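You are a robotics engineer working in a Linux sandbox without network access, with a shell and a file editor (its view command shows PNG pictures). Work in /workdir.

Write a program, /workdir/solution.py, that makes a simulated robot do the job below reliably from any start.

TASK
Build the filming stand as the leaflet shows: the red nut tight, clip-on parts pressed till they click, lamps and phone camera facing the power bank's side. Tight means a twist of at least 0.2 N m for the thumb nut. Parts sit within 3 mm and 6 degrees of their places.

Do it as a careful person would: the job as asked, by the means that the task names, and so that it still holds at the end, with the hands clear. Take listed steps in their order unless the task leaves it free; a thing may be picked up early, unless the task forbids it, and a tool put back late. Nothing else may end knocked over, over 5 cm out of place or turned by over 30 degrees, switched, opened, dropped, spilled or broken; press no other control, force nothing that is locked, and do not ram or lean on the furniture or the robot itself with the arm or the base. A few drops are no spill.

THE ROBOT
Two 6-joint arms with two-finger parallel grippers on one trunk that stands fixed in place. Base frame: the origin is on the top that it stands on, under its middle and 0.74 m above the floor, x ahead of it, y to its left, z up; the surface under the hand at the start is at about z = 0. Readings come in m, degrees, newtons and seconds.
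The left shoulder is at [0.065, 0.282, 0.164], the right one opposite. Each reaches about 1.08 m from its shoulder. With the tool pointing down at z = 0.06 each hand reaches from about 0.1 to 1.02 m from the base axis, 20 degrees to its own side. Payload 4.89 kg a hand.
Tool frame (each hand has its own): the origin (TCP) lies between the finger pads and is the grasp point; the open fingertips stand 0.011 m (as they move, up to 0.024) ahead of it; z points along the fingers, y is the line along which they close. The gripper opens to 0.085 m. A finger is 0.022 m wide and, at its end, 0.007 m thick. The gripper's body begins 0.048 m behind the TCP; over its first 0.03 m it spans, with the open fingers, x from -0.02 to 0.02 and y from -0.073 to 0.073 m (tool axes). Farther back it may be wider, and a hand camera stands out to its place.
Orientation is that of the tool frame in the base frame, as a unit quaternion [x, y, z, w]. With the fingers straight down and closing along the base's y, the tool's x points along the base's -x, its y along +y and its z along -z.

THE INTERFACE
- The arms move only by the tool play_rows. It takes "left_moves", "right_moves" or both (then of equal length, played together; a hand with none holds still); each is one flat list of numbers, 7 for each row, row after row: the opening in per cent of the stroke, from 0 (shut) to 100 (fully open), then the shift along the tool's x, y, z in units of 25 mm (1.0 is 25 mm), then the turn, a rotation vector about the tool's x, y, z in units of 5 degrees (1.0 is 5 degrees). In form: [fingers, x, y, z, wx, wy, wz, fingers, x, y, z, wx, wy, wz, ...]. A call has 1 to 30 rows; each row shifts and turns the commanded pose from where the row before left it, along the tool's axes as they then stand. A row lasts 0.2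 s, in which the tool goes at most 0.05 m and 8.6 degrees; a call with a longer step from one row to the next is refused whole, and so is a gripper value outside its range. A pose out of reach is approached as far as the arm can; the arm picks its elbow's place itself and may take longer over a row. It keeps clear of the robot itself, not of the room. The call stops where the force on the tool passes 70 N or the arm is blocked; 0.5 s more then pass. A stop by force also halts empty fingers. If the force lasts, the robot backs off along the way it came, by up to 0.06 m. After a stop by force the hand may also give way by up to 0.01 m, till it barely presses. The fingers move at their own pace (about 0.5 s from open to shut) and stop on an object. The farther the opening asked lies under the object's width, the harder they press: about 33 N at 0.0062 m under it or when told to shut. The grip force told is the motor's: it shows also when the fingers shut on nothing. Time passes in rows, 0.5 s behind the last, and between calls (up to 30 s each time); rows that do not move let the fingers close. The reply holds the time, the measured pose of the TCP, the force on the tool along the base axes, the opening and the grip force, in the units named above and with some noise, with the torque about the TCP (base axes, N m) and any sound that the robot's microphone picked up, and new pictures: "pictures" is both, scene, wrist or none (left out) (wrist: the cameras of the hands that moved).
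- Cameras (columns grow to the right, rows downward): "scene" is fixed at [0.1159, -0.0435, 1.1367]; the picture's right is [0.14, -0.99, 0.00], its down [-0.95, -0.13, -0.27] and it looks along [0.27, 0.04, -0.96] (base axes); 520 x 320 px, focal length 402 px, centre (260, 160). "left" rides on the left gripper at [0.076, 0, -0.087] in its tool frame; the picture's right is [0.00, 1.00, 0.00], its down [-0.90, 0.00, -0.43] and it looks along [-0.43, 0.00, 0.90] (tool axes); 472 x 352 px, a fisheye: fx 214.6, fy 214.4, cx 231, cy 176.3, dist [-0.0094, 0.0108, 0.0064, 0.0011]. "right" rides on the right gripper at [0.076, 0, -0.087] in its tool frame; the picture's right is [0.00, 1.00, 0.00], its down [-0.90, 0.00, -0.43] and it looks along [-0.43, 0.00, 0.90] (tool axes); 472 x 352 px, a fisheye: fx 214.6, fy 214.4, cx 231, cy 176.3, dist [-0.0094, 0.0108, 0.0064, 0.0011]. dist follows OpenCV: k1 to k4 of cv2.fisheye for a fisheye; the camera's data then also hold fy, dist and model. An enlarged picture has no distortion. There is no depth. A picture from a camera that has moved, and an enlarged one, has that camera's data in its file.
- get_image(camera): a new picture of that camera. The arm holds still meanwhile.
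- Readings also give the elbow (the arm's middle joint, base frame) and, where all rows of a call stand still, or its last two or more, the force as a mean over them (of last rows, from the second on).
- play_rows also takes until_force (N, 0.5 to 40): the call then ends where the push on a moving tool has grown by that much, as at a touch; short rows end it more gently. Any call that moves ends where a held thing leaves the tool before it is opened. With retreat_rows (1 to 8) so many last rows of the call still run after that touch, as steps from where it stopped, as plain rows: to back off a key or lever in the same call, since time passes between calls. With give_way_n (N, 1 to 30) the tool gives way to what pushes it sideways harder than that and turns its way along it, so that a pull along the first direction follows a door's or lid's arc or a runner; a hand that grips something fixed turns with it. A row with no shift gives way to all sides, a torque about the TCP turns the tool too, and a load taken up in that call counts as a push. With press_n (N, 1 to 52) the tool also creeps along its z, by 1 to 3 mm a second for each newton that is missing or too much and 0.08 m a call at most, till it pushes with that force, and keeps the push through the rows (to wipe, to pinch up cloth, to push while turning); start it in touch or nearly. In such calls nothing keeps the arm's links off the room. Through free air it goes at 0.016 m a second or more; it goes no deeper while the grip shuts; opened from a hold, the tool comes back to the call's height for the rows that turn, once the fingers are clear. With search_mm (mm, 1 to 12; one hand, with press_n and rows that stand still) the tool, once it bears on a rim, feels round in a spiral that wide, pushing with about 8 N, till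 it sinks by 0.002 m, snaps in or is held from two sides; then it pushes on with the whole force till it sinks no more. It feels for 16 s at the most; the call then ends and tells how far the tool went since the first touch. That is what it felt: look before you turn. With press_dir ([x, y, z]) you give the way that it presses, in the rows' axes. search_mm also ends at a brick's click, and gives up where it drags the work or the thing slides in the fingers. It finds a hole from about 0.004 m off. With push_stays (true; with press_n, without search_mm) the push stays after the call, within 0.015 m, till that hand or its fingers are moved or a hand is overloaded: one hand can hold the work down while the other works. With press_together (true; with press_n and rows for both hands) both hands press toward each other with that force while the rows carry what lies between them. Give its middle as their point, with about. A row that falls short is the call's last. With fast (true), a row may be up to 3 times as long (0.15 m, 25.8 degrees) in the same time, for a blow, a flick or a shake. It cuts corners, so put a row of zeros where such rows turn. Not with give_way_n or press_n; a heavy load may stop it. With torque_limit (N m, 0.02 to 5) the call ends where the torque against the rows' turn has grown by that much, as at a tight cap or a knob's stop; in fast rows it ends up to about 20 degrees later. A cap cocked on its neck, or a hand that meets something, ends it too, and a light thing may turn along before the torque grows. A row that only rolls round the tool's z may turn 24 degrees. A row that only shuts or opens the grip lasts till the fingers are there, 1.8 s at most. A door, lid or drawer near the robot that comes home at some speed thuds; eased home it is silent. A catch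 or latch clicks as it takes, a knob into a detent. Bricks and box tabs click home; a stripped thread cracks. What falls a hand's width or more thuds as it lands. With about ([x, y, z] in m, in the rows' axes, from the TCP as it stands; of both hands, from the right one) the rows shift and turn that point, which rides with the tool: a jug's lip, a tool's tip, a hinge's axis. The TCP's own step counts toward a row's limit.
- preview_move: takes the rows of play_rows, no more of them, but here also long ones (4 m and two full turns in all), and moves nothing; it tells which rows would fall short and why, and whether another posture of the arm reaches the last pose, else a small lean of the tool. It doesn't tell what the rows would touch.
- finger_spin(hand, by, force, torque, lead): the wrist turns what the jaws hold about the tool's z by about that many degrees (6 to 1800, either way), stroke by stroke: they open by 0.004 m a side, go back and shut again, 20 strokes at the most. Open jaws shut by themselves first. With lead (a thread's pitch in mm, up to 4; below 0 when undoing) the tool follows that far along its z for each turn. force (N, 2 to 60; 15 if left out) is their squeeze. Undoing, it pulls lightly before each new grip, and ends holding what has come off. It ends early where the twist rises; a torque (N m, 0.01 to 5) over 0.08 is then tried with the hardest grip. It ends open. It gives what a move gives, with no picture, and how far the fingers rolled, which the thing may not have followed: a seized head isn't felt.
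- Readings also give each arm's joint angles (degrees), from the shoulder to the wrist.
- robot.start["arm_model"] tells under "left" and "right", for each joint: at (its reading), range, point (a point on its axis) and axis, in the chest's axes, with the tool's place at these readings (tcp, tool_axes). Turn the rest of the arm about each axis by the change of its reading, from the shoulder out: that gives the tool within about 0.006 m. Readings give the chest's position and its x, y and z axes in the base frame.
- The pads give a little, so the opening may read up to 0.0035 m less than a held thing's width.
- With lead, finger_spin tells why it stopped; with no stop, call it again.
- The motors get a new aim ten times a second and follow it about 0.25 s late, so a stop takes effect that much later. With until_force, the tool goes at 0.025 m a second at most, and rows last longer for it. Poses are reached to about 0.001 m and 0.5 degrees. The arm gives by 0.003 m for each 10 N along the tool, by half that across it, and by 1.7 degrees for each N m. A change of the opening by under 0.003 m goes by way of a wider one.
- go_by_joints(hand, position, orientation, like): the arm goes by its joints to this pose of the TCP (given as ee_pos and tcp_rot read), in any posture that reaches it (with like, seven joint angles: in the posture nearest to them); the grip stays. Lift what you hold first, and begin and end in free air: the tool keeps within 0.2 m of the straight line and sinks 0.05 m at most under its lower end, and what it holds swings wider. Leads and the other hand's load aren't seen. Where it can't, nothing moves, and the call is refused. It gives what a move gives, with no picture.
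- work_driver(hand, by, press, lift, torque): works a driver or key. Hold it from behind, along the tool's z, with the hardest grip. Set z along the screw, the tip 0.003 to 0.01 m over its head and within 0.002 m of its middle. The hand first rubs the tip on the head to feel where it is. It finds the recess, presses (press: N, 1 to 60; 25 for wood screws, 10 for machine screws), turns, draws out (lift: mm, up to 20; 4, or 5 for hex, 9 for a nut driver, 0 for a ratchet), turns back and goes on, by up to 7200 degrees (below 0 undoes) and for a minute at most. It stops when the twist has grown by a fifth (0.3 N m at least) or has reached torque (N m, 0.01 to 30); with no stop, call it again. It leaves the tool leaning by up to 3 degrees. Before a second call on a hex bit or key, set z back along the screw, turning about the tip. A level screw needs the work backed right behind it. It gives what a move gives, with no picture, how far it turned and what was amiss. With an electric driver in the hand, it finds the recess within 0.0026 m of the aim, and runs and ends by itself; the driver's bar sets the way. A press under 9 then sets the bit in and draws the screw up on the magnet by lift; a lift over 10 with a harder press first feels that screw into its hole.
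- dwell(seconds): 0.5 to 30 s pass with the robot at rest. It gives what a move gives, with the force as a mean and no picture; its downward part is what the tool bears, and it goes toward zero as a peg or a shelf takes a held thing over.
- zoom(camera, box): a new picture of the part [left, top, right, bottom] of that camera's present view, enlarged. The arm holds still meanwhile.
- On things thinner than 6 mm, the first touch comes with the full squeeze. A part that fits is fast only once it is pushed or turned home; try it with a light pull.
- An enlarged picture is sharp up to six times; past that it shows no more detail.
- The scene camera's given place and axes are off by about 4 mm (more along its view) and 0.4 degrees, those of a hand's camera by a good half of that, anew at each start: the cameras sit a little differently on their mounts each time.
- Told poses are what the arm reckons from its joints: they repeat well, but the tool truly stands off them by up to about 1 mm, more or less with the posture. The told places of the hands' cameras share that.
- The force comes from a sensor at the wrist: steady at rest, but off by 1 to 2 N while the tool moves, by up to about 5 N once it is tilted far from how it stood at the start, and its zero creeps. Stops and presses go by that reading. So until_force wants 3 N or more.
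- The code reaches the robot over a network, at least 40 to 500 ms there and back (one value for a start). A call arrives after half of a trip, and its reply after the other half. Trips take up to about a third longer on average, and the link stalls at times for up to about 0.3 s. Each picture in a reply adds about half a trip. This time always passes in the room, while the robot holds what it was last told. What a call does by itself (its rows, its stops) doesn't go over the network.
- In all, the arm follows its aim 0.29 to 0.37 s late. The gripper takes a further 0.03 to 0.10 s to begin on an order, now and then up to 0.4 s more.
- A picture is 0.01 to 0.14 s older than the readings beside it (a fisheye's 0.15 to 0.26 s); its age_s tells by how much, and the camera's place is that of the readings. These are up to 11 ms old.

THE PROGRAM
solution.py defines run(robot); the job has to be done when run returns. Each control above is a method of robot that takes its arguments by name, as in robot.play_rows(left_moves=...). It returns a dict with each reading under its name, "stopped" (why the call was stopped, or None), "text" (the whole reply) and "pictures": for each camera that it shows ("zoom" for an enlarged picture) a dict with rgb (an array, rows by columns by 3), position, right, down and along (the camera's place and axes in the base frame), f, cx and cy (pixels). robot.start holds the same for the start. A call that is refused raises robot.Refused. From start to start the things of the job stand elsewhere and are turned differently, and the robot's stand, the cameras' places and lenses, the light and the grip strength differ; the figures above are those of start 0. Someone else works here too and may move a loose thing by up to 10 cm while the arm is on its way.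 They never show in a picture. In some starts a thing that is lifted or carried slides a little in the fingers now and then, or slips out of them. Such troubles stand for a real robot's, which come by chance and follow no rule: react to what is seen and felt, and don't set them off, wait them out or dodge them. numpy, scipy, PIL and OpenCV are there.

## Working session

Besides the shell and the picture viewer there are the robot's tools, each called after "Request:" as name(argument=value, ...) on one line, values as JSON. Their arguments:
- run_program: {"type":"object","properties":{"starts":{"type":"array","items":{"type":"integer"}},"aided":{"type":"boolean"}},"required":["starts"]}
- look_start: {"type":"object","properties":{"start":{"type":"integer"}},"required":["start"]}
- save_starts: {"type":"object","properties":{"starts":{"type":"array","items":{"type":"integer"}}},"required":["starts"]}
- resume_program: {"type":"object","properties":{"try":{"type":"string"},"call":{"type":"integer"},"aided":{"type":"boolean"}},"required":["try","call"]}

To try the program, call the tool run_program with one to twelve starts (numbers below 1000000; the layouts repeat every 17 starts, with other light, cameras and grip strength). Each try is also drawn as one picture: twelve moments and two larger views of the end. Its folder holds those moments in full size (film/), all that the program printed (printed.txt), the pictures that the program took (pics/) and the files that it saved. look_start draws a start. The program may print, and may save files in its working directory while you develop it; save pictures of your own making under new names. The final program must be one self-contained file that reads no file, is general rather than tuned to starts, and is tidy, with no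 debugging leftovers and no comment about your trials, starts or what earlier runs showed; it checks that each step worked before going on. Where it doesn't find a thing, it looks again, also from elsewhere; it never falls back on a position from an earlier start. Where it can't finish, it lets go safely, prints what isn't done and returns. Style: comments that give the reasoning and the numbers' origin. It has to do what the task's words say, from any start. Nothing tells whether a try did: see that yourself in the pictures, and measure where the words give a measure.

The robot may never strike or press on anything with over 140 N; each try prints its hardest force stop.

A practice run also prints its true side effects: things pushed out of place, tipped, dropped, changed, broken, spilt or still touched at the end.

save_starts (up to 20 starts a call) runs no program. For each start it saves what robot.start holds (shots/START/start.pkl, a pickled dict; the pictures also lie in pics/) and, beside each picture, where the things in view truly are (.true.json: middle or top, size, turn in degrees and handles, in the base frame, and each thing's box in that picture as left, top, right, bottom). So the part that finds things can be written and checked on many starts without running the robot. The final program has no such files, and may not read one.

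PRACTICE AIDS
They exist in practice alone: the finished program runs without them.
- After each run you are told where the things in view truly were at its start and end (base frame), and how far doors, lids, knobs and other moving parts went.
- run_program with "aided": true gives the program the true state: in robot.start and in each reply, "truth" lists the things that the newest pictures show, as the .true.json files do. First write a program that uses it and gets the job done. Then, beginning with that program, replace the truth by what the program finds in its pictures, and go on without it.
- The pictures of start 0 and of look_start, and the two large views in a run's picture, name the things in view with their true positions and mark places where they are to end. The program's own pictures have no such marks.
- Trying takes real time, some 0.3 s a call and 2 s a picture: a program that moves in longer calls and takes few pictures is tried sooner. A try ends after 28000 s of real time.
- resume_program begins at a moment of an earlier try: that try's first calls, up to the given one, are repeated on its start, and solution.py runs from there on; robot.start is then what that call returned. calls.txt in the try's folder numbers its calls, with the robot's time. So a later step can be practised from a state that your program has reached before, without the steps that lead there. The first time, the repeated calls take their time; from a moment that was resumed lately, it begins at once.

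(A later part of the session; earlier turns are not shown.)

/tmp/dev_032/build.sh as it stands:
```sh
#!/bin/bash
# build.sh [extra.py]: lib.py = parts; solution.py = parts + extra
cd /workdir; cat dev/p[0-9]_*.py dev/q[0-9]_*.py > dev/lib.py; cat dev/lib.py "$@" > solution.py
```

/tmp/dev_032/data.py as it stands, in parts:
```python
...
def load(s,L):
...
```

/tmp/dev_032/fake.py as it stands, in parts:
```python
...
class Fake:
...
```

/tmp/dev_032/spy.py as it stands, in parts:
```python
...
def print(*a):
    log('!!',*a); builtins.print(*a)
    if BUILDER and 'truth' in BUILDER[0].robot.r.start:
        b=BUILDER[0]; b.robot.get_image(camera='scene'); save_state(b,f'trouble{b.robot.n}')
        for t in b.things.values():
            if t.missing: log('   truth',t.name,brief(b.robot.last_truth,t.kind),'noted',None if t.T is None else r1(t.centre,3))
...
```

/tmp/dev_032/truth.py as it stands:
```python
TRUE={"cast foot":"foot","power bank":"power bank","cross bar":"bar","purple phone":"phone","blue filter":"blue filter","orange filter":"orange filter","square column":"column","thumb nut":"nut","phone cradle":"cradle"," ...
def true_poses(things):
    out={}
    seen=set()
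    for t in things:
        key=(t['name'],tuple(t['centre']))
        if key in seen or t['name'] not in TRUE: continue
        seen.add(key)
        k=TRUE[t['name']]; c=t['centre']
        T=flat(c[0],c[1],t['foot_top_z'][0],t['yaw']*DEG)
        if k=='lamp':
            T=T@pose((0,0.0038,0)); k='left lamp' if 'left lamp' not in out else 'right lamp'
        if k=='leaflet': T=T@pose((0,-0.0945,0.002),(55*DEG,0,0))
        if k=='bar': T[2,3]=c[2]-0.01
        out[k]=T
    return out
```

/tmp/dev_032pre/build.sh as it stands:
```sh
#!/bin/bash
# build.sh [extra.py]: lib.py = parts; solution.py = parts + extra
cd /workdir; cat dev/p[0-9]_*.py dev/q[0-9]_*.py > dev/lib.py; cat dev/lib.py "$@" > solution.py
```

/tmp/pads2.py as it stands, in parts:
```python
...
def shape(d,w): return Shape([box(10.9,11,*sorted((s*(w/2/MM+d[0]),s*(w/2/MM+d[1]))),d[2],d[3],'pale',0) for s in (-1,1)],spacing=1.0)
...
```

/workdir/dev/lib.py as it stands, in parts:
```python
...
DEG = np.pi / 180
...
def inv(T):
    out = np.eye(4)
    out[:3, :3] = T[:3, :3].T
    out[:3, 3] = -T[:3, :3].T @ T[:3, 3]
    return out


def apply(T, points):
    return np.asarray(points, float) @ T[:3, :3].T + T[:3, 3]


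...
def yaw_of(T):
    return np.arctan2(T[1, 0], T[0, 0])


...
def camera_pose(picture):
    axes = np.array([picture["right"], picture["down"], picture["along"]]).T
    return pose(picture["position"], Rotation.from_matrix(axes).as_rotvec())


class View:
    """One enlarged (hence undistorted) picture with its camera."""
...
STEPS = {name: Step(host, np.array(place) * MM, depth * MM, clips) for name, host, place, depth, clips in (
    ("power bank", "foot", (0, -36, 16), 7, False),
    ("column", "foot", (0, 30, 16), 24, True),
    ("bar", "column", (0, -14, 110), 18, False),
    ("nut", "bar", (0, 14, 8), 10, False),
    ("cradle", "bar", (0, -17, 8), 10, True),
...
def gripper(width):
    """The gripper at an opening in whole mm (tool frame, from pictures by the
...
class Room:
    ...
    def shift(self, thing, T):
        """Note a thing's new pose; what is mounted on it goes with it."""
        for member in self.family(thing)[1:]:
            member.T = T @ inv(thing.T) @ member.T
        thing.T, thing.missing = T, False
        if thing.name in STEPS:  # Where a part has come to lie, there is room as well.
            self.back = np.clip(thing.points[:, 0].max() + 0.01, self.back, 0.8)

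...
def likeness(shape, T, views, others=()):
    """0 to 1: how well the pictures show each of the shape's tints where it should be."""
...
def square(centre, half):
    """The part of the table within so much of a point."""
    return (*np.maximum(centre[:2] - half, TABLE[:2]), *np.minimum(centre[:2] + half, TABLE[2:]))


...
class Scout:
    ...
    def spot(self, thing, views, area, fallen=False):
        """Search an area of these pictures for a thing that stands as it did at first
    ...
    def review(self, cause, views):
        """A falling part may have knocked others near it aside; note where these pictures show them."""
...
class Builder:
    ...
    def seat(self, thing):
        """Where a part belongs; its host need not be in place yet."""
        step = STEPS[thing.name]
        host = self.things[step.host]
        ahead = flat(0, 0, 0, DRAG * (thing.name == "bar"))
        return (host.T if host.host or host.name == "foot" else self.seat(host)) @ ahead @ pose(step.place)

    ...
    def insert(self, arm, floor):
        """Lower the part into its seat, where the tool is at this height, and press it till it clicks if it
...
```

```bash
cd /workdir; cat > /tmp/yaw.py <<'E'
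import pickle,glob,numpy as np,sys
sys.path.insert(0,'/workdir/dev'); from lib import *
for d in sorted(glob.glob('runs/028_*')+glob.glob('runs/030_*')+glob.glob('runs/031_*')):
    f=open(d+'/rec.pkl','rb'); R=[]
    try:
        while 1: R.append(pickle.load(f))
    except Exception: pass
    foot=None; out=[]; tr=[]
    for r in R:
        if r['kind']=='fit' and r['name']=='bar' and r['host']['bar']:
            n=sum(h is not None for h in r['host'].values())
            a=(yaw_of(r['after'])-yaw_of(r['T']['foot']))/DEG; a=(a+180)%360-180
            out.append((n,a))
    s=' '.join(f'{n}:{np.median([a for m,a in out if m==n]):+.1f}' for n in sorted({n for n,a in out}))
    print(d[5:],s)
E
timeout 250 python3 /tmp/yaw.py | head -c 5000; sed -n 28,60p runs/031_start104/log.txt | cut -c1-200
```

```text
028_start85 3:-0.0 4:-1.0 5:-0.8 6:-1.1 7:-0.9 8:-0.8 9:-0.8 10:-0.9 11:-0.7 12:-0.7
028_start86 3:-0.1 4:-0.6 5:-0.6 6:-0.5 7:-0.9 8:-1.0 9:-1.3 10:-1.3 11:-1.3 12:-1.4
028_start87 3:-0.2 4:-1.2 5:-1.3 6:-1.5 7:-1.3 8:-1.5
028_start88 3:-0.1 4:-0.3 5:-0.1 6:-0.0 7:-0.1 8:-0.1 9:-0.1 10:-0.4 11:-0.2 12:-0.3
028_start89 3:+0.9 4:+1.0 5:+0.3 6:+0.2 7:+0.3 8:+0.3 9:+0.1 10:+0.1 11:+0.1 12:+0.2
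028_start90 3:+0.6 4:-1.6 5:-1.6 6:-1.6 7:-1.6 8:-1.7 9:-1.5 10:-1.7 11:-1.6 12:-1.6
028_start92 3:+0.3 4:-0.5 5:-0.4 6:-0.2 7:+0.1 8:-0.0 9:+0.2 10:+0.1 11:+0.3 12:+0.3
030_start100 3:+0.7 4:+0.1 5:+0.0 6:+0.0 7:+0.1 8:+0.1 9:+0.3 10:+0.2 11:+0.4 12:+0.3
030_start101 3:+0.5 4:-0.2 5:-0.3 6:-0.2 7:-0.4 8:-0.2 9:-0.1 10:-0.4 11:-0.3 12:-0.3
030_start93 3:+0.8 4:+0.3 5:+0.3 6:+0.3 7:+0.4 8:+0.4 9:+0.4 10:+0.4 11:+0.3 12:+0.5
030_start94 3:+1.2 4:+0.2 5:+0.3 6:+0.2 7:+0.3 8:+0.5 9:+0.3 10:+0.3 11:+0.4 12:+0.3
030_start95 3:+1.3 4:+0.6 5:+0.7 6:+0.4 7:+0.6 8:+0.6 9:+0.6 10:+0.5 11:+0.3 12:+0.5
030_start96 3:+0.8 4:-0.0 5:-0.3 6:-0.3 7:+0.0 8:-0.2 9:-0.4 10:-0.4 11:-0.5 12:-0.5
030_start97 3:+1.0 4:+0.4 5:+0.3 6:+0.1 7:+0.2 8:+0.2 9:+0.1 10:-0.0 11:+0.2 12:+0.3
030_start98 3:+0.6 4:-0.7 5:-0.8 6:-0.7 7:-0.9 8:-0.9 9:-0.8 10:-0.8 11:-0.6 12:-0.7
031_start102 3:+0.8 4:+0.2 5:+0.1 6:+0.0 7:+0.1 8:+0.1 9:+0.4 10:+0.6 11:+0.5 12:+0.6
031_start103 3:+0.8 4:+0.1 5:-0.0 6:-0.1 7:-0.1 8:+0.0 9:-0.1 10:-0.1 11:-0.2
031_start104 3:+0.9 4:+0.4 5:+0.3 6:+0.1 7:+0.3 8:+0.1 9:+0.4 10:+0.3 11:+0.4 12:+0.5
031_start105 3:+0.5 4:-0.7 5:-0.6 6:-0.5 7:-0.5 8:-0.5 9:-0.6 10:-0.6 11:-0.5 12:-0.5
031_start106 3:+1.0 4:+0.8 5:+0.8 6:+0.9 7:+1.2 8:+1.6 9:+1.3 10:+1.4 11:+1.6
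031_start107 3:+0.6 4:-0.5 5:-0.8 6:-0.8 7:-0.8 8:-0.8 9:-0.9 10:-1.1 11:-1.0 12:-1.3
031_start108 3:+1.0 4:+0.2 5:+0.4 6:+0.3 7:+0.3 8:+0.2 9:+0.4 10:+0.3 11:+0.3 12:+0.1
031_start109 3:+0.7 4:+0.4 5:+0.6 6:+0.4 7:+0.4 8:+0.7 9:+0.2 10:+0.1 11:+0.3 12:+0.5
== nut call 195 658s clicks 1
  look16 nut: [1.5, -0.4, 0.0] [0.0, 0.0, 0.0] score 0.84 sup 0.83 seen 1.00 f1390
  picked nut right tilt 0/0 firm #208 w26.4 F[-0.3, -0.7, 0.4]
  look17 nut held: True [-0.1, -0.0, -0.3] [-0.0, -0.0, -0.0] score 0.82 sup 0.81 seen 0.72 fit 2/10
  look18 bar: [-0.5, 0.5, 0.8] [1.1, 0.3, -0.0] score 0.83 sup 0.68 seen 0.63 f989
   #227 t360 r {'until_force': 3.5} p[316.4, -31.7, 170.3] F[-0.6, 0.7, 1.4] M[-0.11, -0.08, 0.01] w26.4 stopped in row 4: touch 
  inserted: left 6.8 off [-0.6, 0.2, 6.8] [0.0, -0.5, 0.1]
   #271 t484 r {'torque_limit': 0.08} p[316.2, -32.0, 163.5] F[-0.2, -0.7, 0.8] M[-0.04, -0.04, -0.12] w25.9 stopped in row 3: the torque grew by the amount asked ['pop']
   #275 t490 r  p[316.2, -32.0, 163.7] F[-0.9, -0.8, 1.1] M[0.12, -0.11, 0.0] w25.9  ['snap']
   #281 t498 r  p[316.1, -32.0, 163.6] F[0.0, -0.2, 1.0] M[0.06, -0.04, 0.0] w25.9  ['pop']
   #287 t506 r {'until_force': 7} p[316.2, -31.9, 163.6] F[-0.4, -1.0, 0.9] M[0.12, -0.04, 0.0] w25.9 stopped in row 5: touch ['snap']
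  twist 0.26 288
  look19 bar+: [-0.4, -1.3, -0.1] [-0.4, -0.0, -0.6] score 0.94 sup 0.85 seen 0.14 f1390
  look20 nut: [0.0, 0.1, 0.1] [-0.2, 0.1, -0.0] score 0.86 sup 0.84 seen 0.78 f1390
== cradle call 292 937s clicks 1
   #297 preview r row 6: the arm would meet the other arm; short by 0.009 m and 3.0 degr
  look21 cradle: [0.9, -2.7, -0.0] [0.0, 0.0, 0.2] score 0.97 sup 0.96 seen 0.80 f1012
  picked cradle right tilt 0/0 firm #311 w20.0 F[-0.4, -0.4, 0.8]
DROP cradle from [0.246, 0.209, 0.171] 10/22
   #317 t553 r  p[246.2, 209.1, 193.3] F[-0.8, -0.1, 0.9] M[0.01, -0.09, 0.0] w32.0  ['thud']
!! Trying again: the cradle slipped out of the fingers.
   truth cradle [([0.256, 0.197, 0.01], -133.0, 'tilt', 90, [0.0, 0.02])] noted [0.246, 0.209, 0.171]
  spot cradle [[0.87, 0.41], [1.54, 0.63]] 3v True [0.256, 0.197, 0.01] yaw -133 lean 90 truth [([0.256, 0.197, 0.01], -133.0, 'tilt', 90, [0.0, 0.02])]
  spot cradle [[0.72, 0.3], [1.51, 0.58]] 6v True [0.256, 0.198, 0.01] yaw -133 lean 90 truth [([0.256, 0.197, 0.01], -133.0, 'tilt', 90, [0.0, 0.02])]
  look22 cradle: [0.1, -0.2, 0.4] [0.0, -0.1, -0.0] score 0.91 sup 0.89 seen 1.00 f919
  picked cradle left tilt 90/0 firm #362 w72.0 F[1.1, 0.8, 0.2]
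  look23 cradle held: True [0.1, 0.0, -0.3] [0.0, -0.1, -0.0] score 0.94 sup 0.94 seen 0.91 fit 2/10
  put down False 365
  hand over... 365
  look24 cradle held: True [0.0, 0.0, -0.0] [0.0, -0.1, 0.0] score 0.95 sup 0.95 seen 0.91 fit 2/10
  picked cradle right tilt 0/34 firm #386 w20.0 F[2.7, -6.0, -1.1]
  handed True 391
  look25 cradle held: True [-0.2, 0.0, -0.3] [0.0, 0.0, -0.0] score 0.87 sup 0.84 seen 0.85 fit 2/10
```

```bash
cd /workdir; cat dev/x_drop2.py | head -c 3000; cat dev/brief.sh; sed -n 130,150p dev/spy.py | cut -c1-250; grep -h "^DROP" runs/031_*/log.txt | cut -c1-60 | sort | tr '\n' ';' | head -c 2500
```

```text
# injected drops in mid-carry; then the normal recovery
DROPS=[]; DICE=[None]
def descend(arm,path,_d=Room.descend):
    thing=arm.load
    if thing and thing.name in DROPS and len(path)>4:
        DROPS.remove(thing.name); k=int(DICE[0].integers(max(2,len(path)//5),len(path)-1))
        arm.go(path[:k],step=CARRY,settle=0)
        log('DROP',thing.name,'from',r1(thing.centre,3),f'{k}/{len(path)}')
        arm.load=None; arm.order=min(arm.width+0.012,STROKE); arm.play(arm.rows([arm.aim]*3)); arm.order=0; arm.play(arm.rows([arm.aim]*4))
        arm.load=thing; arm.check_load()
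    return _d(arm,path)
Room.descend=staticmethod(descend)
_mount2=Builder.mount
def mount2(self,thing):
    h=self.things[STEPS[thing.name].host]
    if not (h.host or h.name=='foot'): log('SKIP',thing.name); return
    try: _mount2(self,thing)
    except Trouble as e:
        log('FAILED',thing.name,e); builtins.print('FAILED',thing.name,e); save_state(self,f'failed{self.robot.n}')
        a=self.holder()
        if a: self.set_down(a)
Builder.mount=mount2
_run2=run
def run(robot):
    LIMIT[:]=4500,3400
    DICE[0]=np.random.default_rng(int(robot.start['pictures']['scene']['rgb'].astype(int).sum()))
    pool=[['column','microphone','cradle'],['left lamp','right lamp','windshield'],['blue filter','orange filter','phone','phone']]
    DROPS[:]=[str(DICE[0].choice(p)) for p in pool]; log('DROPS',DROPS)
    _run2(robot)
#!/bin/bash
for d in "$@"; do echo "--- $d"; grep -v ' preview \|look[0-9]\|  spot.*True.*truth\|^   truth\|bar rest.*WRONG' /workdir/runs/$d/log.txt | sed -e 's/#[0-9]* t[0-9]* [lr] .*\(\[.snap.*\|\[.pop.*\|\[.th.*\|\[.cr.*\)/\1/' | grep -v '^   #' | sed -e 's/ off .*//; s/ firm.*//; s/ [0-9]*s clicks.*//; s/ call / /; s/picked .* \(left\|right\) tilt/\1/; s/inserted: left/in/; s/Trying again: the //; s/  */ /g' | tr -d "[]'" | tr '\n' ';' | cut -c1-1500 ; done
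    pickle.dump(dict(scene_state(room),mounts=b.scout.eyes.mounts,call=b.robot.n,sounds=room.sounds,twist=b.twist,
        start={k:v for k,v in b.robot.start.items() if k!='pictures'}|{'pictures':{c:dict(p,rgb=np.zeros_like(p['rgb'])) for c,p in b.robot.start['pictures'].items()}},
        arms={h:(a.order,a.load and a.load.name,a.hold,a.width,a.tries,a.trail) for h,a in room.arms.items()}),open(f'state_{name}.pkl','wb'))
def begin(robot):
    """a Builder, restored from STATE if this is a resumed try"""
    robot=Spy(robot)
    if 'STATE' not in globals():
        BUILDER.append(Builder(robot)); return BUILDER[0]
    import base64,zlib
    st=pickle.loads(zlib.decompress(base64.b64decode(STATE))); robot.start=st['start']; robot.n=st['call']; rec(kind='start',start=st['start'])
    b=Builder(robot); room=b.room; room.least_swing={}; BUILDER.append(b)
    now=robot.dwell(seconds=0.5)
    for k,t in room.things.items(): t.T=st['T'][k]; t.host=room.things.get(st['host'][k]); t.missing=st['missing'][k]
    for h,a in room.arms.items():
        a.order,load,a.hold,a.width,a.tries,a.trail=(*st['arms'][h],2,[])[:6]; a.load=room.things.get(load); a.read(now); a.aim=a.T
    room.sounds[:]=st['sounds'] if isinstance(st['sounds'],list) else sum(st['sounds'].values(),[]); b.twist=st.get('twist',0.25*bool(st['host']['nut']))
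    b.scout.eyes.mounts.update(st['mounts']); b.scout.survey=lambda: None
    return b
DROP blue filter from [0.317, 0.172, 0.237] 13/17;DROP blue filter from [0.338, 0.113, 0.249] 16/21;DROP blue filter from [0.481, 0.126, 0.247] 14/17;DROP column from [0.261, -0.096, 0.155] 17/21;DROP column from [0.28, -0.052, 0.123] 14/19;DROP column from [0.341, 0.162, 0.127] 7/12;DROP column from [0.444, 0.14, 0.108] 7/17;DROP cradle from [0.184, 0.475, 0.165] 5/28;DROP cradle from [0.246, 0.209, 0.171] 10/22;DROP cradle from [0.376, 0.148, 0.195] 12/18;DROP left lamp from [0.212, -0.218, 0.199] 21/28;DROP left lamp from [0.337, -0.284, 0.273] 15/31;DROP microphone from [0.131, -0.184, 0.248] 9/19;DROP orange filter from [0.345, 0.259, 0.207] 6/21;DROP orange filter from [0.4, 0.269, 0.304] 12/27;DROP phone from [0.376, 0.116, 0.153] 8/17;DROP phone from [0.44, 0.232, 0.273] 15/26;DROP phone from [0.454, 0.166, 0.145] 10/24;DROP right lamp from [0.275, -0.201, 0.212] 14/19;DROP right lamp from [0.367, -0.095, 0.213] 15/17;DROP windshield from [0.249, -0.15, 0.181] 9/18;DROP windshield from [0.296, -0.002, 0.228] 14/18;DROP windshield from [0.384, -0.152, 0.238] 8/20;DROP windshield from [0.476, -0.147, 0.144] 7/15;DROPS ['column', 'left lamp', 'orange filter'];DROPS ['column', 'right lamp', 'blue filter'];DROPS ['column', 'windshield', 'blue filter'];DROPS ['column', 'windshield', 'phone'];DROPS ['cradle', 'right lamp', 'orange filter'];DROPS ['cradle', 'windshield', 'phone'];DROPS ['cradle', 'windshield', 'phone'];DROPS ['microphone', 'left lamp', 'blue filter'];
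```

```bash
cd /workdir; sed -n 1,26p dev/p3_view.py; cat dev/p7_eyes.py | head -c 5000
```

```text
# ----------------------------------------------------------------------------
# Pictures, and fitting a shape's edges to them
# ----------------------------------------------------------------------------

def camera_pose(picture):
    axes = np.array([picture["right"], picture["down"], picture["along"]]).T
    return pose(picture["position"], Rotation.from_matrix(axes).as_rotvec())


class View:
    """One enlarged (hence undistorted) picture with its camera."""

    def __init__(self, picture, T, screens):
        self.rgb, self.T, self.eye = picture["rgb"], T, T[:3, 3]
        self.f = picture["f"]
        self.centre = np.array([picture["cx"], picture["cy"]]) - 0.5
        self.size = np.array(self.rgb.shape[1::-1])
        # (shape, pose) pairs of the robot that may stand in the way
        self.screens, self.known = screens, {}
        # The gamma lifts the creases of the near-black parts out of the grain.
        self.soft = cv2.GaussianBlur((self.rgb.astype(np.float32) / 255) ** 0.6, (0, 0), 0.8)

    def project(self, points):
        local = apply(inv(self.T), points)
        return local[..., :2] / np.maximum(local[..., 2:], 1e-3) * self.f + self.centre

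# ----------------------------------------------------------------------------
# Taking pictures
# ----------------------------------------------------------------------------

class Eyes:
    """The two hand cameras. mounts holds each one's true pose in its told frame."""

    def __init__(self, room):
        self.room, self.robot = room, room.robot
        self.lenses = self.robot.start["pictures"]
        self.mounts = {hand: np.eye(4) for hand in HANDS}
        self.in_tool = {hand: inv(arm.T) @ camera_pose(self.lenses[hand]) for hand, arm in room.arms.items()}

    def screens(self):
        """The robot's own parts, as shapes that may hide something."""
        screens = list(POST)
        for arm in self.room.arms.values():
            screens.append((gripper(round(min(arm.opening, STROKE) / MM))[0], arm.T))
            screens.append((Shape([disc(0, 0, 76, 0, 25, "dark")]), flat(*arm.linkage.base[:2])))
            _, ends, radii = arm.linkage.forward(arm.q)
            for (a, b), radius in zip(ends, radii / MM + 4):
                z = unit(b - a)
                turn = unit(np.cross((0, 0, 1), z) + (1e-9, 0, 0)) * np.arccos(np.clip(z[2], -1, 1))
                length = np.linalg.norm(b - a) / MM
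                # The last link ends at the gripper; its end must not swallow the hand's camera.
                beyond = 0 if np.linalg.norm(b - arm.T[:3, 3]) < 0.16 else radius
                screens.append((Shape([disc(0, 0, radius, -0.5 * radius, length + beyond, "dark")]), pose(a, turn)))
        return screens

    def take(self, camera, window):
        picture = self.robot.zoom(camera=camera, box=[int(round(v)) for v in window])["pictures"]["zoom"]
        # The told places of tool and camera drift apart by up to 1 mm with the posture.
        # What counts is where things are from the tool, so the camera's is taken from that.
        tool = apply(camera_pose(picture), inv(self.in_tool[camera])[:3, 3])
        told = moved(camera_pose(picture), self.room.arms[camera].T[:3, 3] - tool)
        return View(picture, told @ self.mounts[camera], self.screens())

    def raw_pixels(self, camera, points):
        """Where points lie in a camera's whole picture; the fisheyes are
        equidistant to within 1 per cent, which is enough to frame a part."""
        lens = self.lenses[camera]
        local = apply(inv(self.room.arms[camera].T @ self.in_tool[camera]), points)
        angle = np.arctan2(np.hypot(local[:, :1], local[:, 1:2]), local[:, 2:])
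        return unit(local[:, :2]) * angle * lens["f"] + (lens["cx"], lens["cy"])

    def close_up(self, camera, points, border=6):
        """An enlarged picture that frames the points."""
        size = np.array(self.lenses[camera]["rgb"].shape[1::-1])
        pixels = self.raw_pixels(camera, np.asarray(points))
        low, high = np.clip(pixels.min(0) - border, 0, size), np.clip(pixels.max(0) + border, 0, size)
        # Past six times there is no more detail; past 50 degrees a flat picture is too stretched.
        half = np.clip((high - low) / 2, size.min() / 10, 130)
        middle = np.clip((low + high) / 2, half, size - half)
        return self.take(camera, [*(middle - half), *(middle + half)])

    def calibrate(self, arm):
        """Find the camera's true place, some 2 mm off the told one, by the pale strip that
        it sees on the side of each open fingertip; False if these can't be made out."""
        y = arm.opening / MM / 2
        strips = Shape([box(10.9, 11, *sorted((way * (y + 1.87), way * (y + 6.92))), -26.9, 7.1, "pale", 0)
                        for way in (-1, 1)], spacing=1.0)
        views = [self.close_up(arm.hand, apply(arm.T, [low, high]), 22) for low, high in zip(strips.lo, strips.hi)]
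        for view in views:
            view.screens = []
        # The rubber's edges beside the strips can be mistaken for theirs, so several distances are tried.
        ray = unit(arm.T[:3, 3] - views[0].eye)
        free = freedoms(arm.T, x=0.005, y=0.006, z=0.004, rx=0.01, ry=0.01, rz=0.01)
        fit = max((Fit(strips, moved(arm.T, d * MM * ray), views, free) for d in range(-8, 9, 4)),
                  key=lambda f: f.score)
        if fit.score < 0.8:
            return False
        seen = inv(views[0].T) @ fit.T
        self.mounts[arm.hand] = self.mounts[arm.hand] @ inv(views[0].T) @ arm.T @ inv(seen)
        return True
```

```bash
cd /workdir; cat > /tmp/rev.py <<'E'
import sys,json,pickle,time; sys.path.insert(0,'/workdir/dev')
import lib as L, fake; from lib import *
from PIL import Image
LAY=pickle.load(open('/workdir/dev/layouts.pkl','rb'))
b=Builder(fake.Fake(13,L)); room=b.room
for n,T in LAY[13].items(): room.shift(room.things[n],T)
for n in ('power bank','column'):
    t=room.things[n]; t.T=b.seat(t); t.host=room.things[STEPS[n].host]
views=[]
for k in (201,206,212,217,221,226):
    p=json.load(open(f'runs/032_start115/pics/{k}_zoom.json')); p['rgb']=np.array(Image.open(f'runs/032_start115/pics/{k}_zoom.png').convert('RGB'))
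    C=camera_pose(p); views.append(View(p,C,[(gripper(0)[0],C@inv(b.scout.eyes.in_tool['right']))]))
bar=room.things['bar']; bar.missing=True
print(b.scout.spot(bar,views,square(np.array([.656,-.314]),.03),True),bar.centre,yaw_of(bar.T)/DEG,bar.T[2,2])
before={n:t.T for n,t in room.things.items()}
_s=L.settle
def s2(th,T,views,others,askew):
    f=_s(th,T,views,others,askew)
    if sys._getframe(1).f_code.co_name=='review': print(' ',th.name,round(f.seen,2),round(f.score,2),round(likeness(th.shape,f.T,views,others),2))
    return f
L.settle=s2
t0=time.time(); b.scout.review(bar,views); print(time.time()-t0)
for n,t in room.things.items():
    if t.T is not before[n]: print(n,np.round(t.centre,3),round(yaw_of(t.T)/DEG),'was',np.round(apply(before[n],t.shape.centre),3),round(yaw_of(before[n])/DEG))
E
OMP_NUM_THREADS=1 timeout 250 python3 /tmp/rev.py | head -c 3000
```

```text
True [ 0.65587182 -0.31378474  0.00546534] -51.54618566206234 -0.9994042588277756
  leaflet 0.51 0.17 0.52
  bar rest 0.95 0.13 0.11
  microphone 1.0 0.44 0.72
  left lamp 1.0 0.43 0.84
7.911113977432251
leaflet [ 0.739 -0.037  0.126] -83 was [ 0.713 -0.051  0.128] -89
bar rest [ 0.409 -0.104  0.006] 18 was [ 0.501 -0.081  0.006] -87
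```

```bash
cd /workdir; sed -i "s/pool=\[\[.*/pool=[['power bank','bar','bar','nut'],['microphone','cradle','left lamp','right lamp'],['blue filter','orange filter','phone','phone']]/" dev/x_drop2.py; grep -n "pool=" dev/x_drop2.py; dev/build.sh; python3 /tmp/unused.py; awk 'length>120{print FILENAME":"FNR": "$0}' dev/p*.py dev/q*.py; dev/build.sh dev/truth.py dev/spy.py dev/x_run.py dev/x_drop2.py; python3 -m py_compile solution.py && echo ok; rm -rf /tmp/dev_033; cp -r dev /tmp/dev_033
```

```text
27:    pool=[['power bank','bar','bar','nut'],['microphone','cradle','left lamp','right lamp'],['blue filter','orange filter','phone','phone']]
2649 lines; >130: 0 >140: 0 max 120
ok
```

Request:
run_program(starts=[118,119,120,121,122,123,124,132], aided=true)

```text
start 118: the program ran to its end; ended at 2059 s after 1015 calls; force stops 0; side effects: none; picture: runs/033_start118/film.png
truly, at the start (base frame, m): cast foot middle [0.28, 0.038, 0.02], turned 93.0 degrees; power bank middle [0.139, 0.077, 0.011], turned 98.0 degrees; cross bar middle [0.485, -0.163, 0.02], turned -78.0 degrees; purple phone middle [0.399, 0.314, 0.043], turned -81.0 degrees; blue filter middle [0.333, 0.347, 0.044], turned -81.0 degrees; orange filter middle [0.346, 0.266, 0.044], turned -81.0 degrees; square column middle [0.187, 0.389, 0.064], turned 25.0 degrees; thumb nut middle [0.408, -0.395, 0.006], turned 161.0 degrees; phone cradle middle [0.196, 0.267, 0.016], turned -36.0 degrees; video lamp middle [0.204, -0.227, 0.033], turned -126.0 degrees; video lamp middle [0.242, -0.112, 0.033], turned -86.0 degrees; microphone middle [0.291, -0.215, 0.038], turned 4.0 degrees; foam windshield middle [0.062, -0.271, 0.02], turned 68.0 degrees; leaflet middle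 [0.662, -0.021, 0.133], turned -91.0 degrees; bar rest middle [0.496, -0.035, 0.006], turned -95.0 degrees; slotted block middle [0.375, 0.275, 0.014], turned -81.0 degrees
truly, at the end (base frame, m): cast foot middle [0.28, 0.038, 0.02], turned 93.0 degrees; power bank middle [0.316, 0.039, 0.027], turned 93.0 degrees; cross bar middle [0.264, 0.037, 0.136], turned 93.0 degrees; purple phone middle [0.281, 0.037, 0.182], turned 93.0 degrees; blue filter middle [0.284, -0.083, 0.184], turned -87.0 degrees; orange filter middle [0.271, 0.16, 0.184], turned -87.0 degrees; square column middle [0.25, 0.036, 0.08], turned 3.0 degrees; thumb nut middle [0.25, 0.036, 0.14], turned -168.0 degrees; phone cradle middle [0.281, 0.038, 0.15], turned -87.0 degrees; video lamp middle [0.271, -0.085, 0.167], turned 93.0 degrees; video lamp middle [0.259, 0.159, 0.167], turned 93.0 degrees; microphone middle [0.246, 0.096, 0.172], turned 61.0 degrees; foam windshield middle [0.246, 0.096, 0.205], turned 95.0 degrees
Trying again: the bar slipped out of the fingers.
Trying again: the cradle slipped out of the fingers.
Trying again: the blue filter slipped out of the fingers.
Trying again: the orange filter slipped out of the fingers.
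The stand is built.
VERDICT ok

start 119: the program ran to its end; ended at 1931 s after 1127 calls; force stops 0; side effects: none; picture: runs/033_start119/film.png
truly, at the start (base frame, m): cast foot middle [0.326, 0.092, 0.02], turned -178.0 degrees; power bank middle [0.317, 0.432, 0.011], turned -46.0 degrees; cross bar middle [0.481, -0.046, 0.022], turned -94.0 degrees; purple phone middle [0.472, 0.379, 0.043], turned -93.0 degrees; blue filter middle [0.414, 0.425, 0.044], turned -93.0 degrees; orange filter middle [0.41, 0.343, 0.044], turned -93.0 degrees; square column middle [0.295, 0.258, 0.064], turned 81.0 degrees; thumb nut middle [0.235, -0.036, 0.006], turned 50.0 degrees; phone cradle middle [0.12, 0.237, 0.016], turned 71.0 degrees; video lamp middle [0.218, -0.382, 0.033], turned 37.0 degrees; video lamp middle [0.367, -0.06, 0.033], turned 48.0 degrees; microphone middle [0.355, -0.203, 0.038], turned 62.0 degrees; foam windshield middle [0.186, -0.279, 0.02], turned -81.0 degrees; leaflet middle [0.686, 0.161, 0.133], turned -92.0 degrees; bar rest middle [0.481, -0.046, 0.006], turned -94.0 degrees; slotted block middle [0.44, 0.345, 0.014], turned -93.0 degrees
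truly, at the end (base frame, m): cast foot middle [0.283, 0.054, 0.02], turned -178.0 degrees; power bank middle [0.281, 0.089, 0.027], turned 2.0 degrees; cross bar middle [0.283, 0.038, 0.136], turned -178.0 degrees; purple phone middle [0.282, 0.055, 0.182], turned -177.0 degrees; blue filter middle [0.404, 0.055, 0.184], turned -178.0 degrees; orange filter middle [0.16, 0.046, 0.184], turned -178.0 degrees; square column middle [0.284, 0.024, 0.08], turned 2.0 degrees; thumb nut middle [0.284, 0.024, 0.14], turned 64.0 degrees; phone cradle middle [0.283, 0.055, 0.15], turned 2.0 degrees; video lamp middle [0.405, 0.044, 0.167], turned -178.0 degrees; video lamp middle [0.161, 0.034, 0.167], turned -178.0 degrees; microphone middle [0.224, 0.02, 0.172], turned 123.0 degrees; foam windshield middle [0.224, 0.02, 0.205], turned -67.0 degrees; slotted block middle [0.44, 0.345, 0.014], turned -92.0 degrees
Trying again: the power bank slipped out of the fingers.
Trying again: the power bank and its place can't be made out.
Trying again: the cradle slipped out of the fingers.
Trying again: the blue filter slipped out of the fingers.
The stand is built.
VERDICT ['blue filter 1.2mm yaw 0 tilt 180']

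start 120: the program ran to its end; ended at 1716 s after 936 calls; force stops 0; side effects: none; picture: runs/033_start120/film.png
truly, at the start (base frame, m): cast foot middle [0.221, -0.011, 0.02], turned -112.0 degrees; power bank middle [0.21, 0.339, 0.011], turned 176.0 degrees; cross bar middle [0.461, -0.032, 0.022], turned -92.0 degrees; purple phone middle [0.427, 0.343, 0.043], turned -86.0 degrees; blue filter middle [0.364, 0.382, 0.044], turned -86.0 degrees; orange filter middle [0.369, 0.3, 0.044], turned -86.0 degrees; square column middle [0.496, 0.276, 0.064], turned -154.0 degrees; thumb nut middle [0.545, -0.257, 0.006], turned 92.0 degrees; phone cradle middle [0.375, 0.111, 0.016], turned -132.0 degrees; video lamp middle [0.452, -0.428, 0.033], turned 26.0 degrees; video lamp middle [0.338, -0.382, 0.033], turned 169.0 degrees; microphone middle [0.277, -0.281, 0.038], turned 18.0 degrees; foam windshield middle [0.175, -0.327, 0.02], turned 98.0 degrees; leaflet middle [0.669, 0.025, 0.133], turned -90.0 degrees; bar rest middle [0.461, -0.032, 0.006], turned -92.0 degrees; slotted block middle [0.399, 0.306, 0.014], turned -86.0 degrees
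truly, at the end (base frame, m): cast foot middle [0.221, -0.011, 0.02], turned -112.0 degrees; power bank middle [0.187, 0.003, 0.027], turned 67.0 degrees; cross bar middle [0.236, -0.016, 0.136], turned -113.0 degrees; purple phone middle [0.22, -0.011, 0.182], turned -113.0 degrees; blue filter middle [0.271, 0.101, 0.184], turned -112.0 degrees; orange filter middle [0.177, -0.124, 0.184], turned -113.0 degrees; square column middle [0.248, -0.022, 0.08], turned 158.0 degrees; thumb nut middle [0.248, -0.022, 0.14], turned 90.0 degrees; phone cradle middle [0.22, -0.01, 0.15], turned -113.0 degrees; video lamp middle [0.282, 0.097, 0.167], turned -112.0 degrees; video lamp middle [0.187, -0.128, 0.167], turned -113.0 degrees; microphone middle [0.226, -0.078, 0.172], turned 53.0 degrees; foam windshield middle [0.226, -0.078, 0.205], turned 161.0 degrees
Trying again: the nut slipped out of the fingers.
Trying again: the left lamp slipped out of the fingers.
Trying again: the phone slipped out of the fingers.
The stand is built.
VERDICT ok

start 121: the program ran to its end; ended at 1949 s after 975 calls; force stops 0; side effects: none; picture: runs/033_start121/film.png
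truly, at the start (base frame, m): cast foot middle [0.346, -0.03, 0.02], turned 94.0 degrees; power bank middle [0.113, -0.029, 0.011], turned -70.0 degrees; cross bar middle [0.407, -0.187, 0.019], turned 179.0 degrees; purple phone middle [0.44, 0.282, 0.043], turned -94.0 degrees; blue filter middle [0.384, 0.329, 0.044], turned -94.0 degrees; orange filter middle [0.378, 0.247, 0.044], turned -94.0 degrees; square column middle [0.537, 0.242, 0.064], turned 165.0 degrees; thumb nut middle [0.191, 0.042, 0.006], turned -41.0 degrees; phone cradle middle [0.174, 0.299, 0.016], turned -150.0 degrees; video lamp middle [0.426, -0.329, 0.033], turned 18.0 degrees; video lamp middle [0.32, -0.503, 0.033], turned 137.0 degrees; microphone middle [0.145, -0.32, 0.038], turned 12.0 degrees; foam windshield middle [0.168, -0.229, 0.02], turned 53.0 degrees; leaflet middle [0.695, -0.117, 0.133], turned -86.0 degrees; bar rest middle [0.484, -0.088, 0.006], turned -91.0 degrees; slotted block middle [0.408, 0.249, 0.014], turned -94.0 degrees
truly, at the end (base frame, m): cast foot middle [0.346, -0.03, 0.02], turned 94.0 degrees; power bank middle [0.382, -0.027, 0.027], turned -86.0 degrees; cross bar middle [0.33, -0.031, 0.136], turned 95.0 degrees; purple phone middle [0.347, -0.03, 0.182], turned 95.0 degrees; blue filter middle [0.353, -0.152, 0.184], turned -86.0 degrees; orange filter middle [0.333, 0.092, 0.184], turned -85.0 degrees; square column middle [0.316, -0.032, 0.08], turned 94.0 degrees; thumb nut middle [0.316, -0.032, 0.14], turned -47.0 degrees; phone cradle middle [0.347, -0.029, 0.15], turned -86.0 degrees; video lamp middle [0.342, -0.152, 0.167], turned 95.0 degrees; video lamp middle [0.32, 0.091, 0.167], turned 95.0 degrees; microphone middle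 [0.31, 0.028, 0.172], turned 46.0 degrees; foam windshield middle [0.31, 0.028, 0.205], turned 76.0 degrees
Trying again: the nut slipped out of the fingers.
Trying again: the right lamp slipped out of the fingers.
Trying again: the phone slipped out of the fingers.
Trying again: the phone slipped out of the fingers.
The stand is built.
VERDICT ok

start 122: the program ran to its end; ended at 1896 s after 946 calls; force stops 0; side effects: none; picture: runs/033_start122/film.png
truly, at the start (base frame, m): cast foot middle [0.229, -0.072, 0.02], turned 83.0 degrees; power bank middle [0.214, 0.311, 0.011], turned -8.0 degrees; cross bar middle [0.432, -0.139, 0.018], turned 71.0 degrees; purple phone middle [0.406, 0.297, 0.043], turned -91.0 degrees; blue filter middle [0.347, 0.341, 0.044], turned -91.0 degrees; orange filter middle [0.345, 0.259, 0.044], turned -91.0 degrees; square column middle [0.493, 0.218, 0.064], turned 4.0 degrees; thumb nut middle [0.305, -0.395, 0.006], turned -154.0 degrees; phone cradle middle [0.264, 0.091, 0.016], turned -168.0 degrees; video lamp middle [0.17, -0.279, 0.033], turned -57.0 degrees; video lamp middle [0.43, -0.365, 0.033], turned -35.0 degrees; microphone middle [0.32, -0.304, 0.038], turned -81.0 degrees; foam windshield middle [0.496, -0.388, 0.02], turned -8.0 degrees; leaflet middle [0.684, -0.047, 0.133], turned -95.0 degrees; slotted block middle [0.375, 0.262, 0.014], turned -91.0 degrees; bar rest middle [0.483, -0.157, 0.006], turned -86.0 degrees
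truly, at the end (base frame, m): cast foot middle [0.229, -0.072, 0.02], turned 83.0 degrees; power bank middle [0.265, -0.077, 0.027], turned -97.0 degrees; cross bar middle [0.213, -0.071, 0.136], turned 81.0 degrees; purple phone middle [0.229, -0.076, 0.182], turned -99.0 degrees; blue filter middle [0.207, -0.194, 0.184], turned -99.0 degrees; orange filter middle [0.245, 0.049, 0.184], turned -99.0 degrees; square column middle [0.199, -0.068, 0.08], turned -98.0 degrees; thumb nut middle [0.199, -0.068, 0.14], turned -154.0 degrees; phone cradle middle [0.23, -0.073, 0.15], turned 81.0 degrees; video lamp middle [0.196, -0.191, 0.167], turned 81.0 degrees; video lamp middle [0.233, 0.05, 0.167], turned 81.0 degrees; microphone middle [0.207, -0.009, 0.172], turned -22.0 degrees; foam windshield middle [0.207, -0.009, 0.205], turned 26.0 degrees
Trying again: the power bank slipped out of the fingers.
Trying again: the left lamp slipped out of the fingers.
Trying again: the phone slipped out of the fingers.
Trying again: the phone stands otherwise than was planned for.
Trying again: the phone stands otherwise than was planned for.
The stand is built.
VERDICT ['left lamp 4.1mm yaw -2 tilt 0', 'blue filter 4.5mm yaw -2 tilt 0', 'orange filter 4.1mm yaw -2 tilt 0', 'phone 4.0mm yaw 178 tilt 180']

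start 123: the program ran to its end; ended at 1794 s after 902 calls; force stops 0; side effects: none; picture: runs/033_start123/film.png
truly, at the start (base frame, m): cast foot middle [0.332, -0.026, 0.02], turned -126.0 degrees; power bank middle [0.246, 0.202, 0.011], turned -135.0 degrees; cross bar middle [0.55, 0.123, 0.016], turned -89.0 degrees; purple phone middle [0.447, 0.367, 0.043], turned -82.0 degrees; blue filter middle [0.382, 0.402, 0.044], turned -82.0 degrees; orange filter middle [0.393, 0.321, 0.044], turned -82.0 degrees; square column middle [0.26, 0.308, 0.064], turned -108.0 degrees; thumb nut middle [0.171, 0.087, 0.006], turned 142.0 degrees; phone cradle middle [0.183, 0.475, 0.016], turned -55.0 degrees; video lamp middle [0.145, -0.043, 0.033], turned 84.0 degrees; video lamp middle [0.312, -0.226, 0.033], turned -15.0 degrees; microphone middle [0.409, -0.223, 0.038], turned 103.0 degrees; foam windshield middle [0.545, -0.238, 0.02], turned -2.0 degrees; leaflet middle [0.714, 0.033, 0.133], turned -88.0 degrees; slotted block middle [0.422, 0.329, 0.014], turned -82.0 degrees; bar rest middle [0.49, -0.007, 0.006], turned -90.0 degrees
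truly, at the end (base frame, m): cast foot middle [0.332, -0.026, 0.02], turned -126.0 degrees; power bank middle [0.302, -0.005, 0.027], turned -126.0 degrees; cross bar middle [0.345, -0.035, 0.136], turned -126.0 degrees; purple phone middle [0.332, -0.025, 0.182], turned -126.0 degrees; blue filter middle [0.407, 0.071, 0.184], turned -126.0 degrees; orange filter middle [0.262, -0.126, 0.184], turned -126.0 degrees; square column middle [0.357, -0.043, 0.08], turned -125.0 degrees; thumb nut middle [0.357, -0.043, 0.14], turned 136.0 degrees; phone cradle middle [0.332, -0.025, 0.15], turned 54.0 degrees; video lamp middle [0.272, -0.132, 0.167], turned -126.0 degrees; video lamp middle [0.416, 0.064, 0.167], turned -126.0 degrees; microphone middle [0.322, -0.092, 0.172], turned 116.0 degrees; foam windshield middle [0.322, -0.092, 0.205], turned 21.0 degrees
Trying again: the power bank slipped out of the fingers.
Trying again: the left lamp slipped out of the fingers.
Trying again: the phone slipped out of the fingers.
The stand is built.
VERDICT ok

start 124: the program ran to its end; ended at 1739 s after 986 calls; force stops 0; side effects: fs bar was dropped, not set down; fs lamp0 was dropped, not set down; fs phone was dropped, not set down; picture: runs/033_start124/film.png
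truly, at the start (base frame, m): cast foot middle [0.349, 0.03, 0.02], turned -99.0 degrees; power bank middle [0.301, 0.171, 0.011], turned -178.0 degrees; cross bar middle [0.503, -0.117, 0.022], turned -100.0 degrees; purple phone middle [0.453, 0.332, 0.043], turned -89.0 degrees; blue filter middle [0.393, 0.374, 0.044], turned -89.0 degrees; orange filter middle [0.394, 0.292, 0.044], turned -89.0 degrees; square column middle [0.545, 0.317, 0.064], turned -172.0 degrees; thumb nut middle [0.329, -0.111, 0.006], turned 137.0 degrees; phone cradle middle [0.322, 0.26, 0.016], turned 102.0 degrees; video lamp middle [0.316, -0.301, 0.033], turned -157.0 degrees; video lamp middle [0.218, -0.415, 0.033], turned -66.0 degrees; microphone middle [0.41, -0.258, 0.038], turned -112.0 degrees; foam windshield middle [0.367, -0.197, 0.02], turned 121.0 degrees; leaflet middle [0.684, 0.019, 0.133], turned -93.0 degrees; bar rest middle [0.503, -0.117, 0.006], turned -100.0 degrees; slotted block middle [0.424, 0.296, 0.014], turned -89.0 degrees
truly, at the end (base frame, m): cast foot middle [0.349, 0.03, 0.02], turned -99.0 degrees; power bank middle [0.314, 0.035, 0.027], turned 81.0 degrees; cross bar middle [0.365, 0.028, 0.136], turned -99.0 degrees; purple phone middle [0.348, 0.03, 0.182], turned -99.0 degrees; blue filter middle [0.371, 0.151, 0.184], turned -99.0 degrees; orange filter middle [0.334, -0.09, 0.184], turned -99.0 degrees; square column middle [0.378, 0.026, 0.08], turned 171.0 degrees; thumb nut middle [0.378, 0.026, 0.14], turned 118.0 degrees; phone cradle middle [0.348, 0.031, 0.15], turned 81.0 degrees; video lamp middle [0.345, -0.092, 0.167], turned -99.0 degrees; video lamp middle [0.382, 0.149, 0.167], turned -99.0 degrees; microphone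 middle [0.37, -0.034, 0.172], turned -104.0 degrees; foam windshield middle [0.37, -0.034, 0.205], turned 126.0 degrees
Trying again: the bar slipped out of the fingers.
Trying again: the right lamp slipped out of the fingers.
Trying again: the phone slipped out of the fingers.
Trying again: the phone stands otherwise than was planned for.
The stand is built.
VERDICT ok

start 132: the program ran to its end; ended at 2711 s after 1382 calls; force stops 0; side effects: none; picture: runs/033_start132/film.png
truly, at the start (base frame, m): cast foot middle [0.151, 0.159, 0.02], turned 76.0 degrees; power bank middle [0.549, 0.224, 0.011], turned 140.0 degrees; cross bar middle [0.534, -0.094, 0.022], turned -95.0 degrees; purple phone middle [0.365, 0.198, 0.043], turned -97.0 degrees; blue filter middle [0.31, 0.248, 0.044], turned -97.0 degrees; orange filter middle [0.301, 0.166, 0.044], turned -97.0 degrees; square column middle [0.431, 0.383, 0.064], turned 100.0 degrees; thumb nut middle [0.389, 0.008, 0.006], turned 91.0 degrees; phone cradle middle [0.358, -0.063, 0.016], turned -20.0 degrees; video lamp middle [0.4, -0.319, 0.033], turned 11.0 degrees; video lamp middle [0.253, -0.089, 0.033], turned 71.0 degrees; microphone middle [0.45, -0.217, 0.038], turned -159.0 degrees; foam windshield middle [0.263, -0.167, 0.02], turned 72.0 degrees; leaflet middle [0.707, -0.051, 0.133], turned -89.0 degrees; bar rest middle [0.501, -0.081, 0.006], turned -87.0 degrees; slotted block middle [0.331, 0.167, 0.014], turned -97.0 degrees
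truly, at the end (base frame, m): cast foot middle [0.151, 0.16, 0.02], turned 76.0 degrees; power bank middle [0.187, 0.151, 0.027], turned 76.0 degrees; cross bar middle [0.135, 0.163, 0.136], turned 75.0 degrees; purple phone middle [0.152, 0.159, 0.182], turned 75.0 degrees; blue filter middle [0.091, 0.041, 0.002], turned 171.0 degrees; orange filter middle [0.178, 0.278, 0.184], turned -105.0 degrees; square column middle [0.122, 0.167, 0.08], turned 76.0 degrees; thumb nut middle [0.122, 0.167, 0.14], turned 64.0 degrees; phone cradle middle [0.152, 0.159, 0.15], turned 75.0 degrees; video lamp middle [0.106, 0.045, 0.167], turned 76.0 degrees; video lamp middle [0.167, 0.281, 0.167], turned 75.0 degrees; microphone middle [0.136, 0.225, 0.172], turned -91.0 degrees; foam windshield middle [0.136, 0.225, 0.205], turned 112.0 degrees; slotted block middle [0.331, 0.167, 0.014], turned -97.0 degrees
Trying again: the power bank slipped out of the fingers.
Trying again: the fingers closed to 49 mm at the bar.
Trying again: the left lamp slipped out of the fingers.
Trying again: the blue filter slipped out of the fingers.
Trying again: the blue filter had to be pushed to where a hand can get at it.
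Trying again: the blue filter had to be pushed to where a hand can get at it.
Trying again: the blue filter had to be pushed to where a hand can get at it.
Trying again: the blue filter had to be pushed to where a hand can get at it.
Trying again: the blue filter had to be pushed to where a hand can get at it.
Trying again: the blue filter had to be pushed to where a hand can get at it.
Trying again: the blue filter had to be pushed to where a hand can get at it.
Trying again: the blue filter had to be pushed to where a hand can get at it.
Trying again: the blue filter had to be pushed to where a hand can get at it.
Trying again: the blue filter had to be pushed to where a hand can get at it.
Trying again: the blue filter had to be pushed to where a hand can get at it.
FAILED blue filter 12 tries at the blue filter failed
Not done: the blue filter isn't mounted.
VERDICT ['blue filter 184.6mm yaw -85 tilt 90']
```

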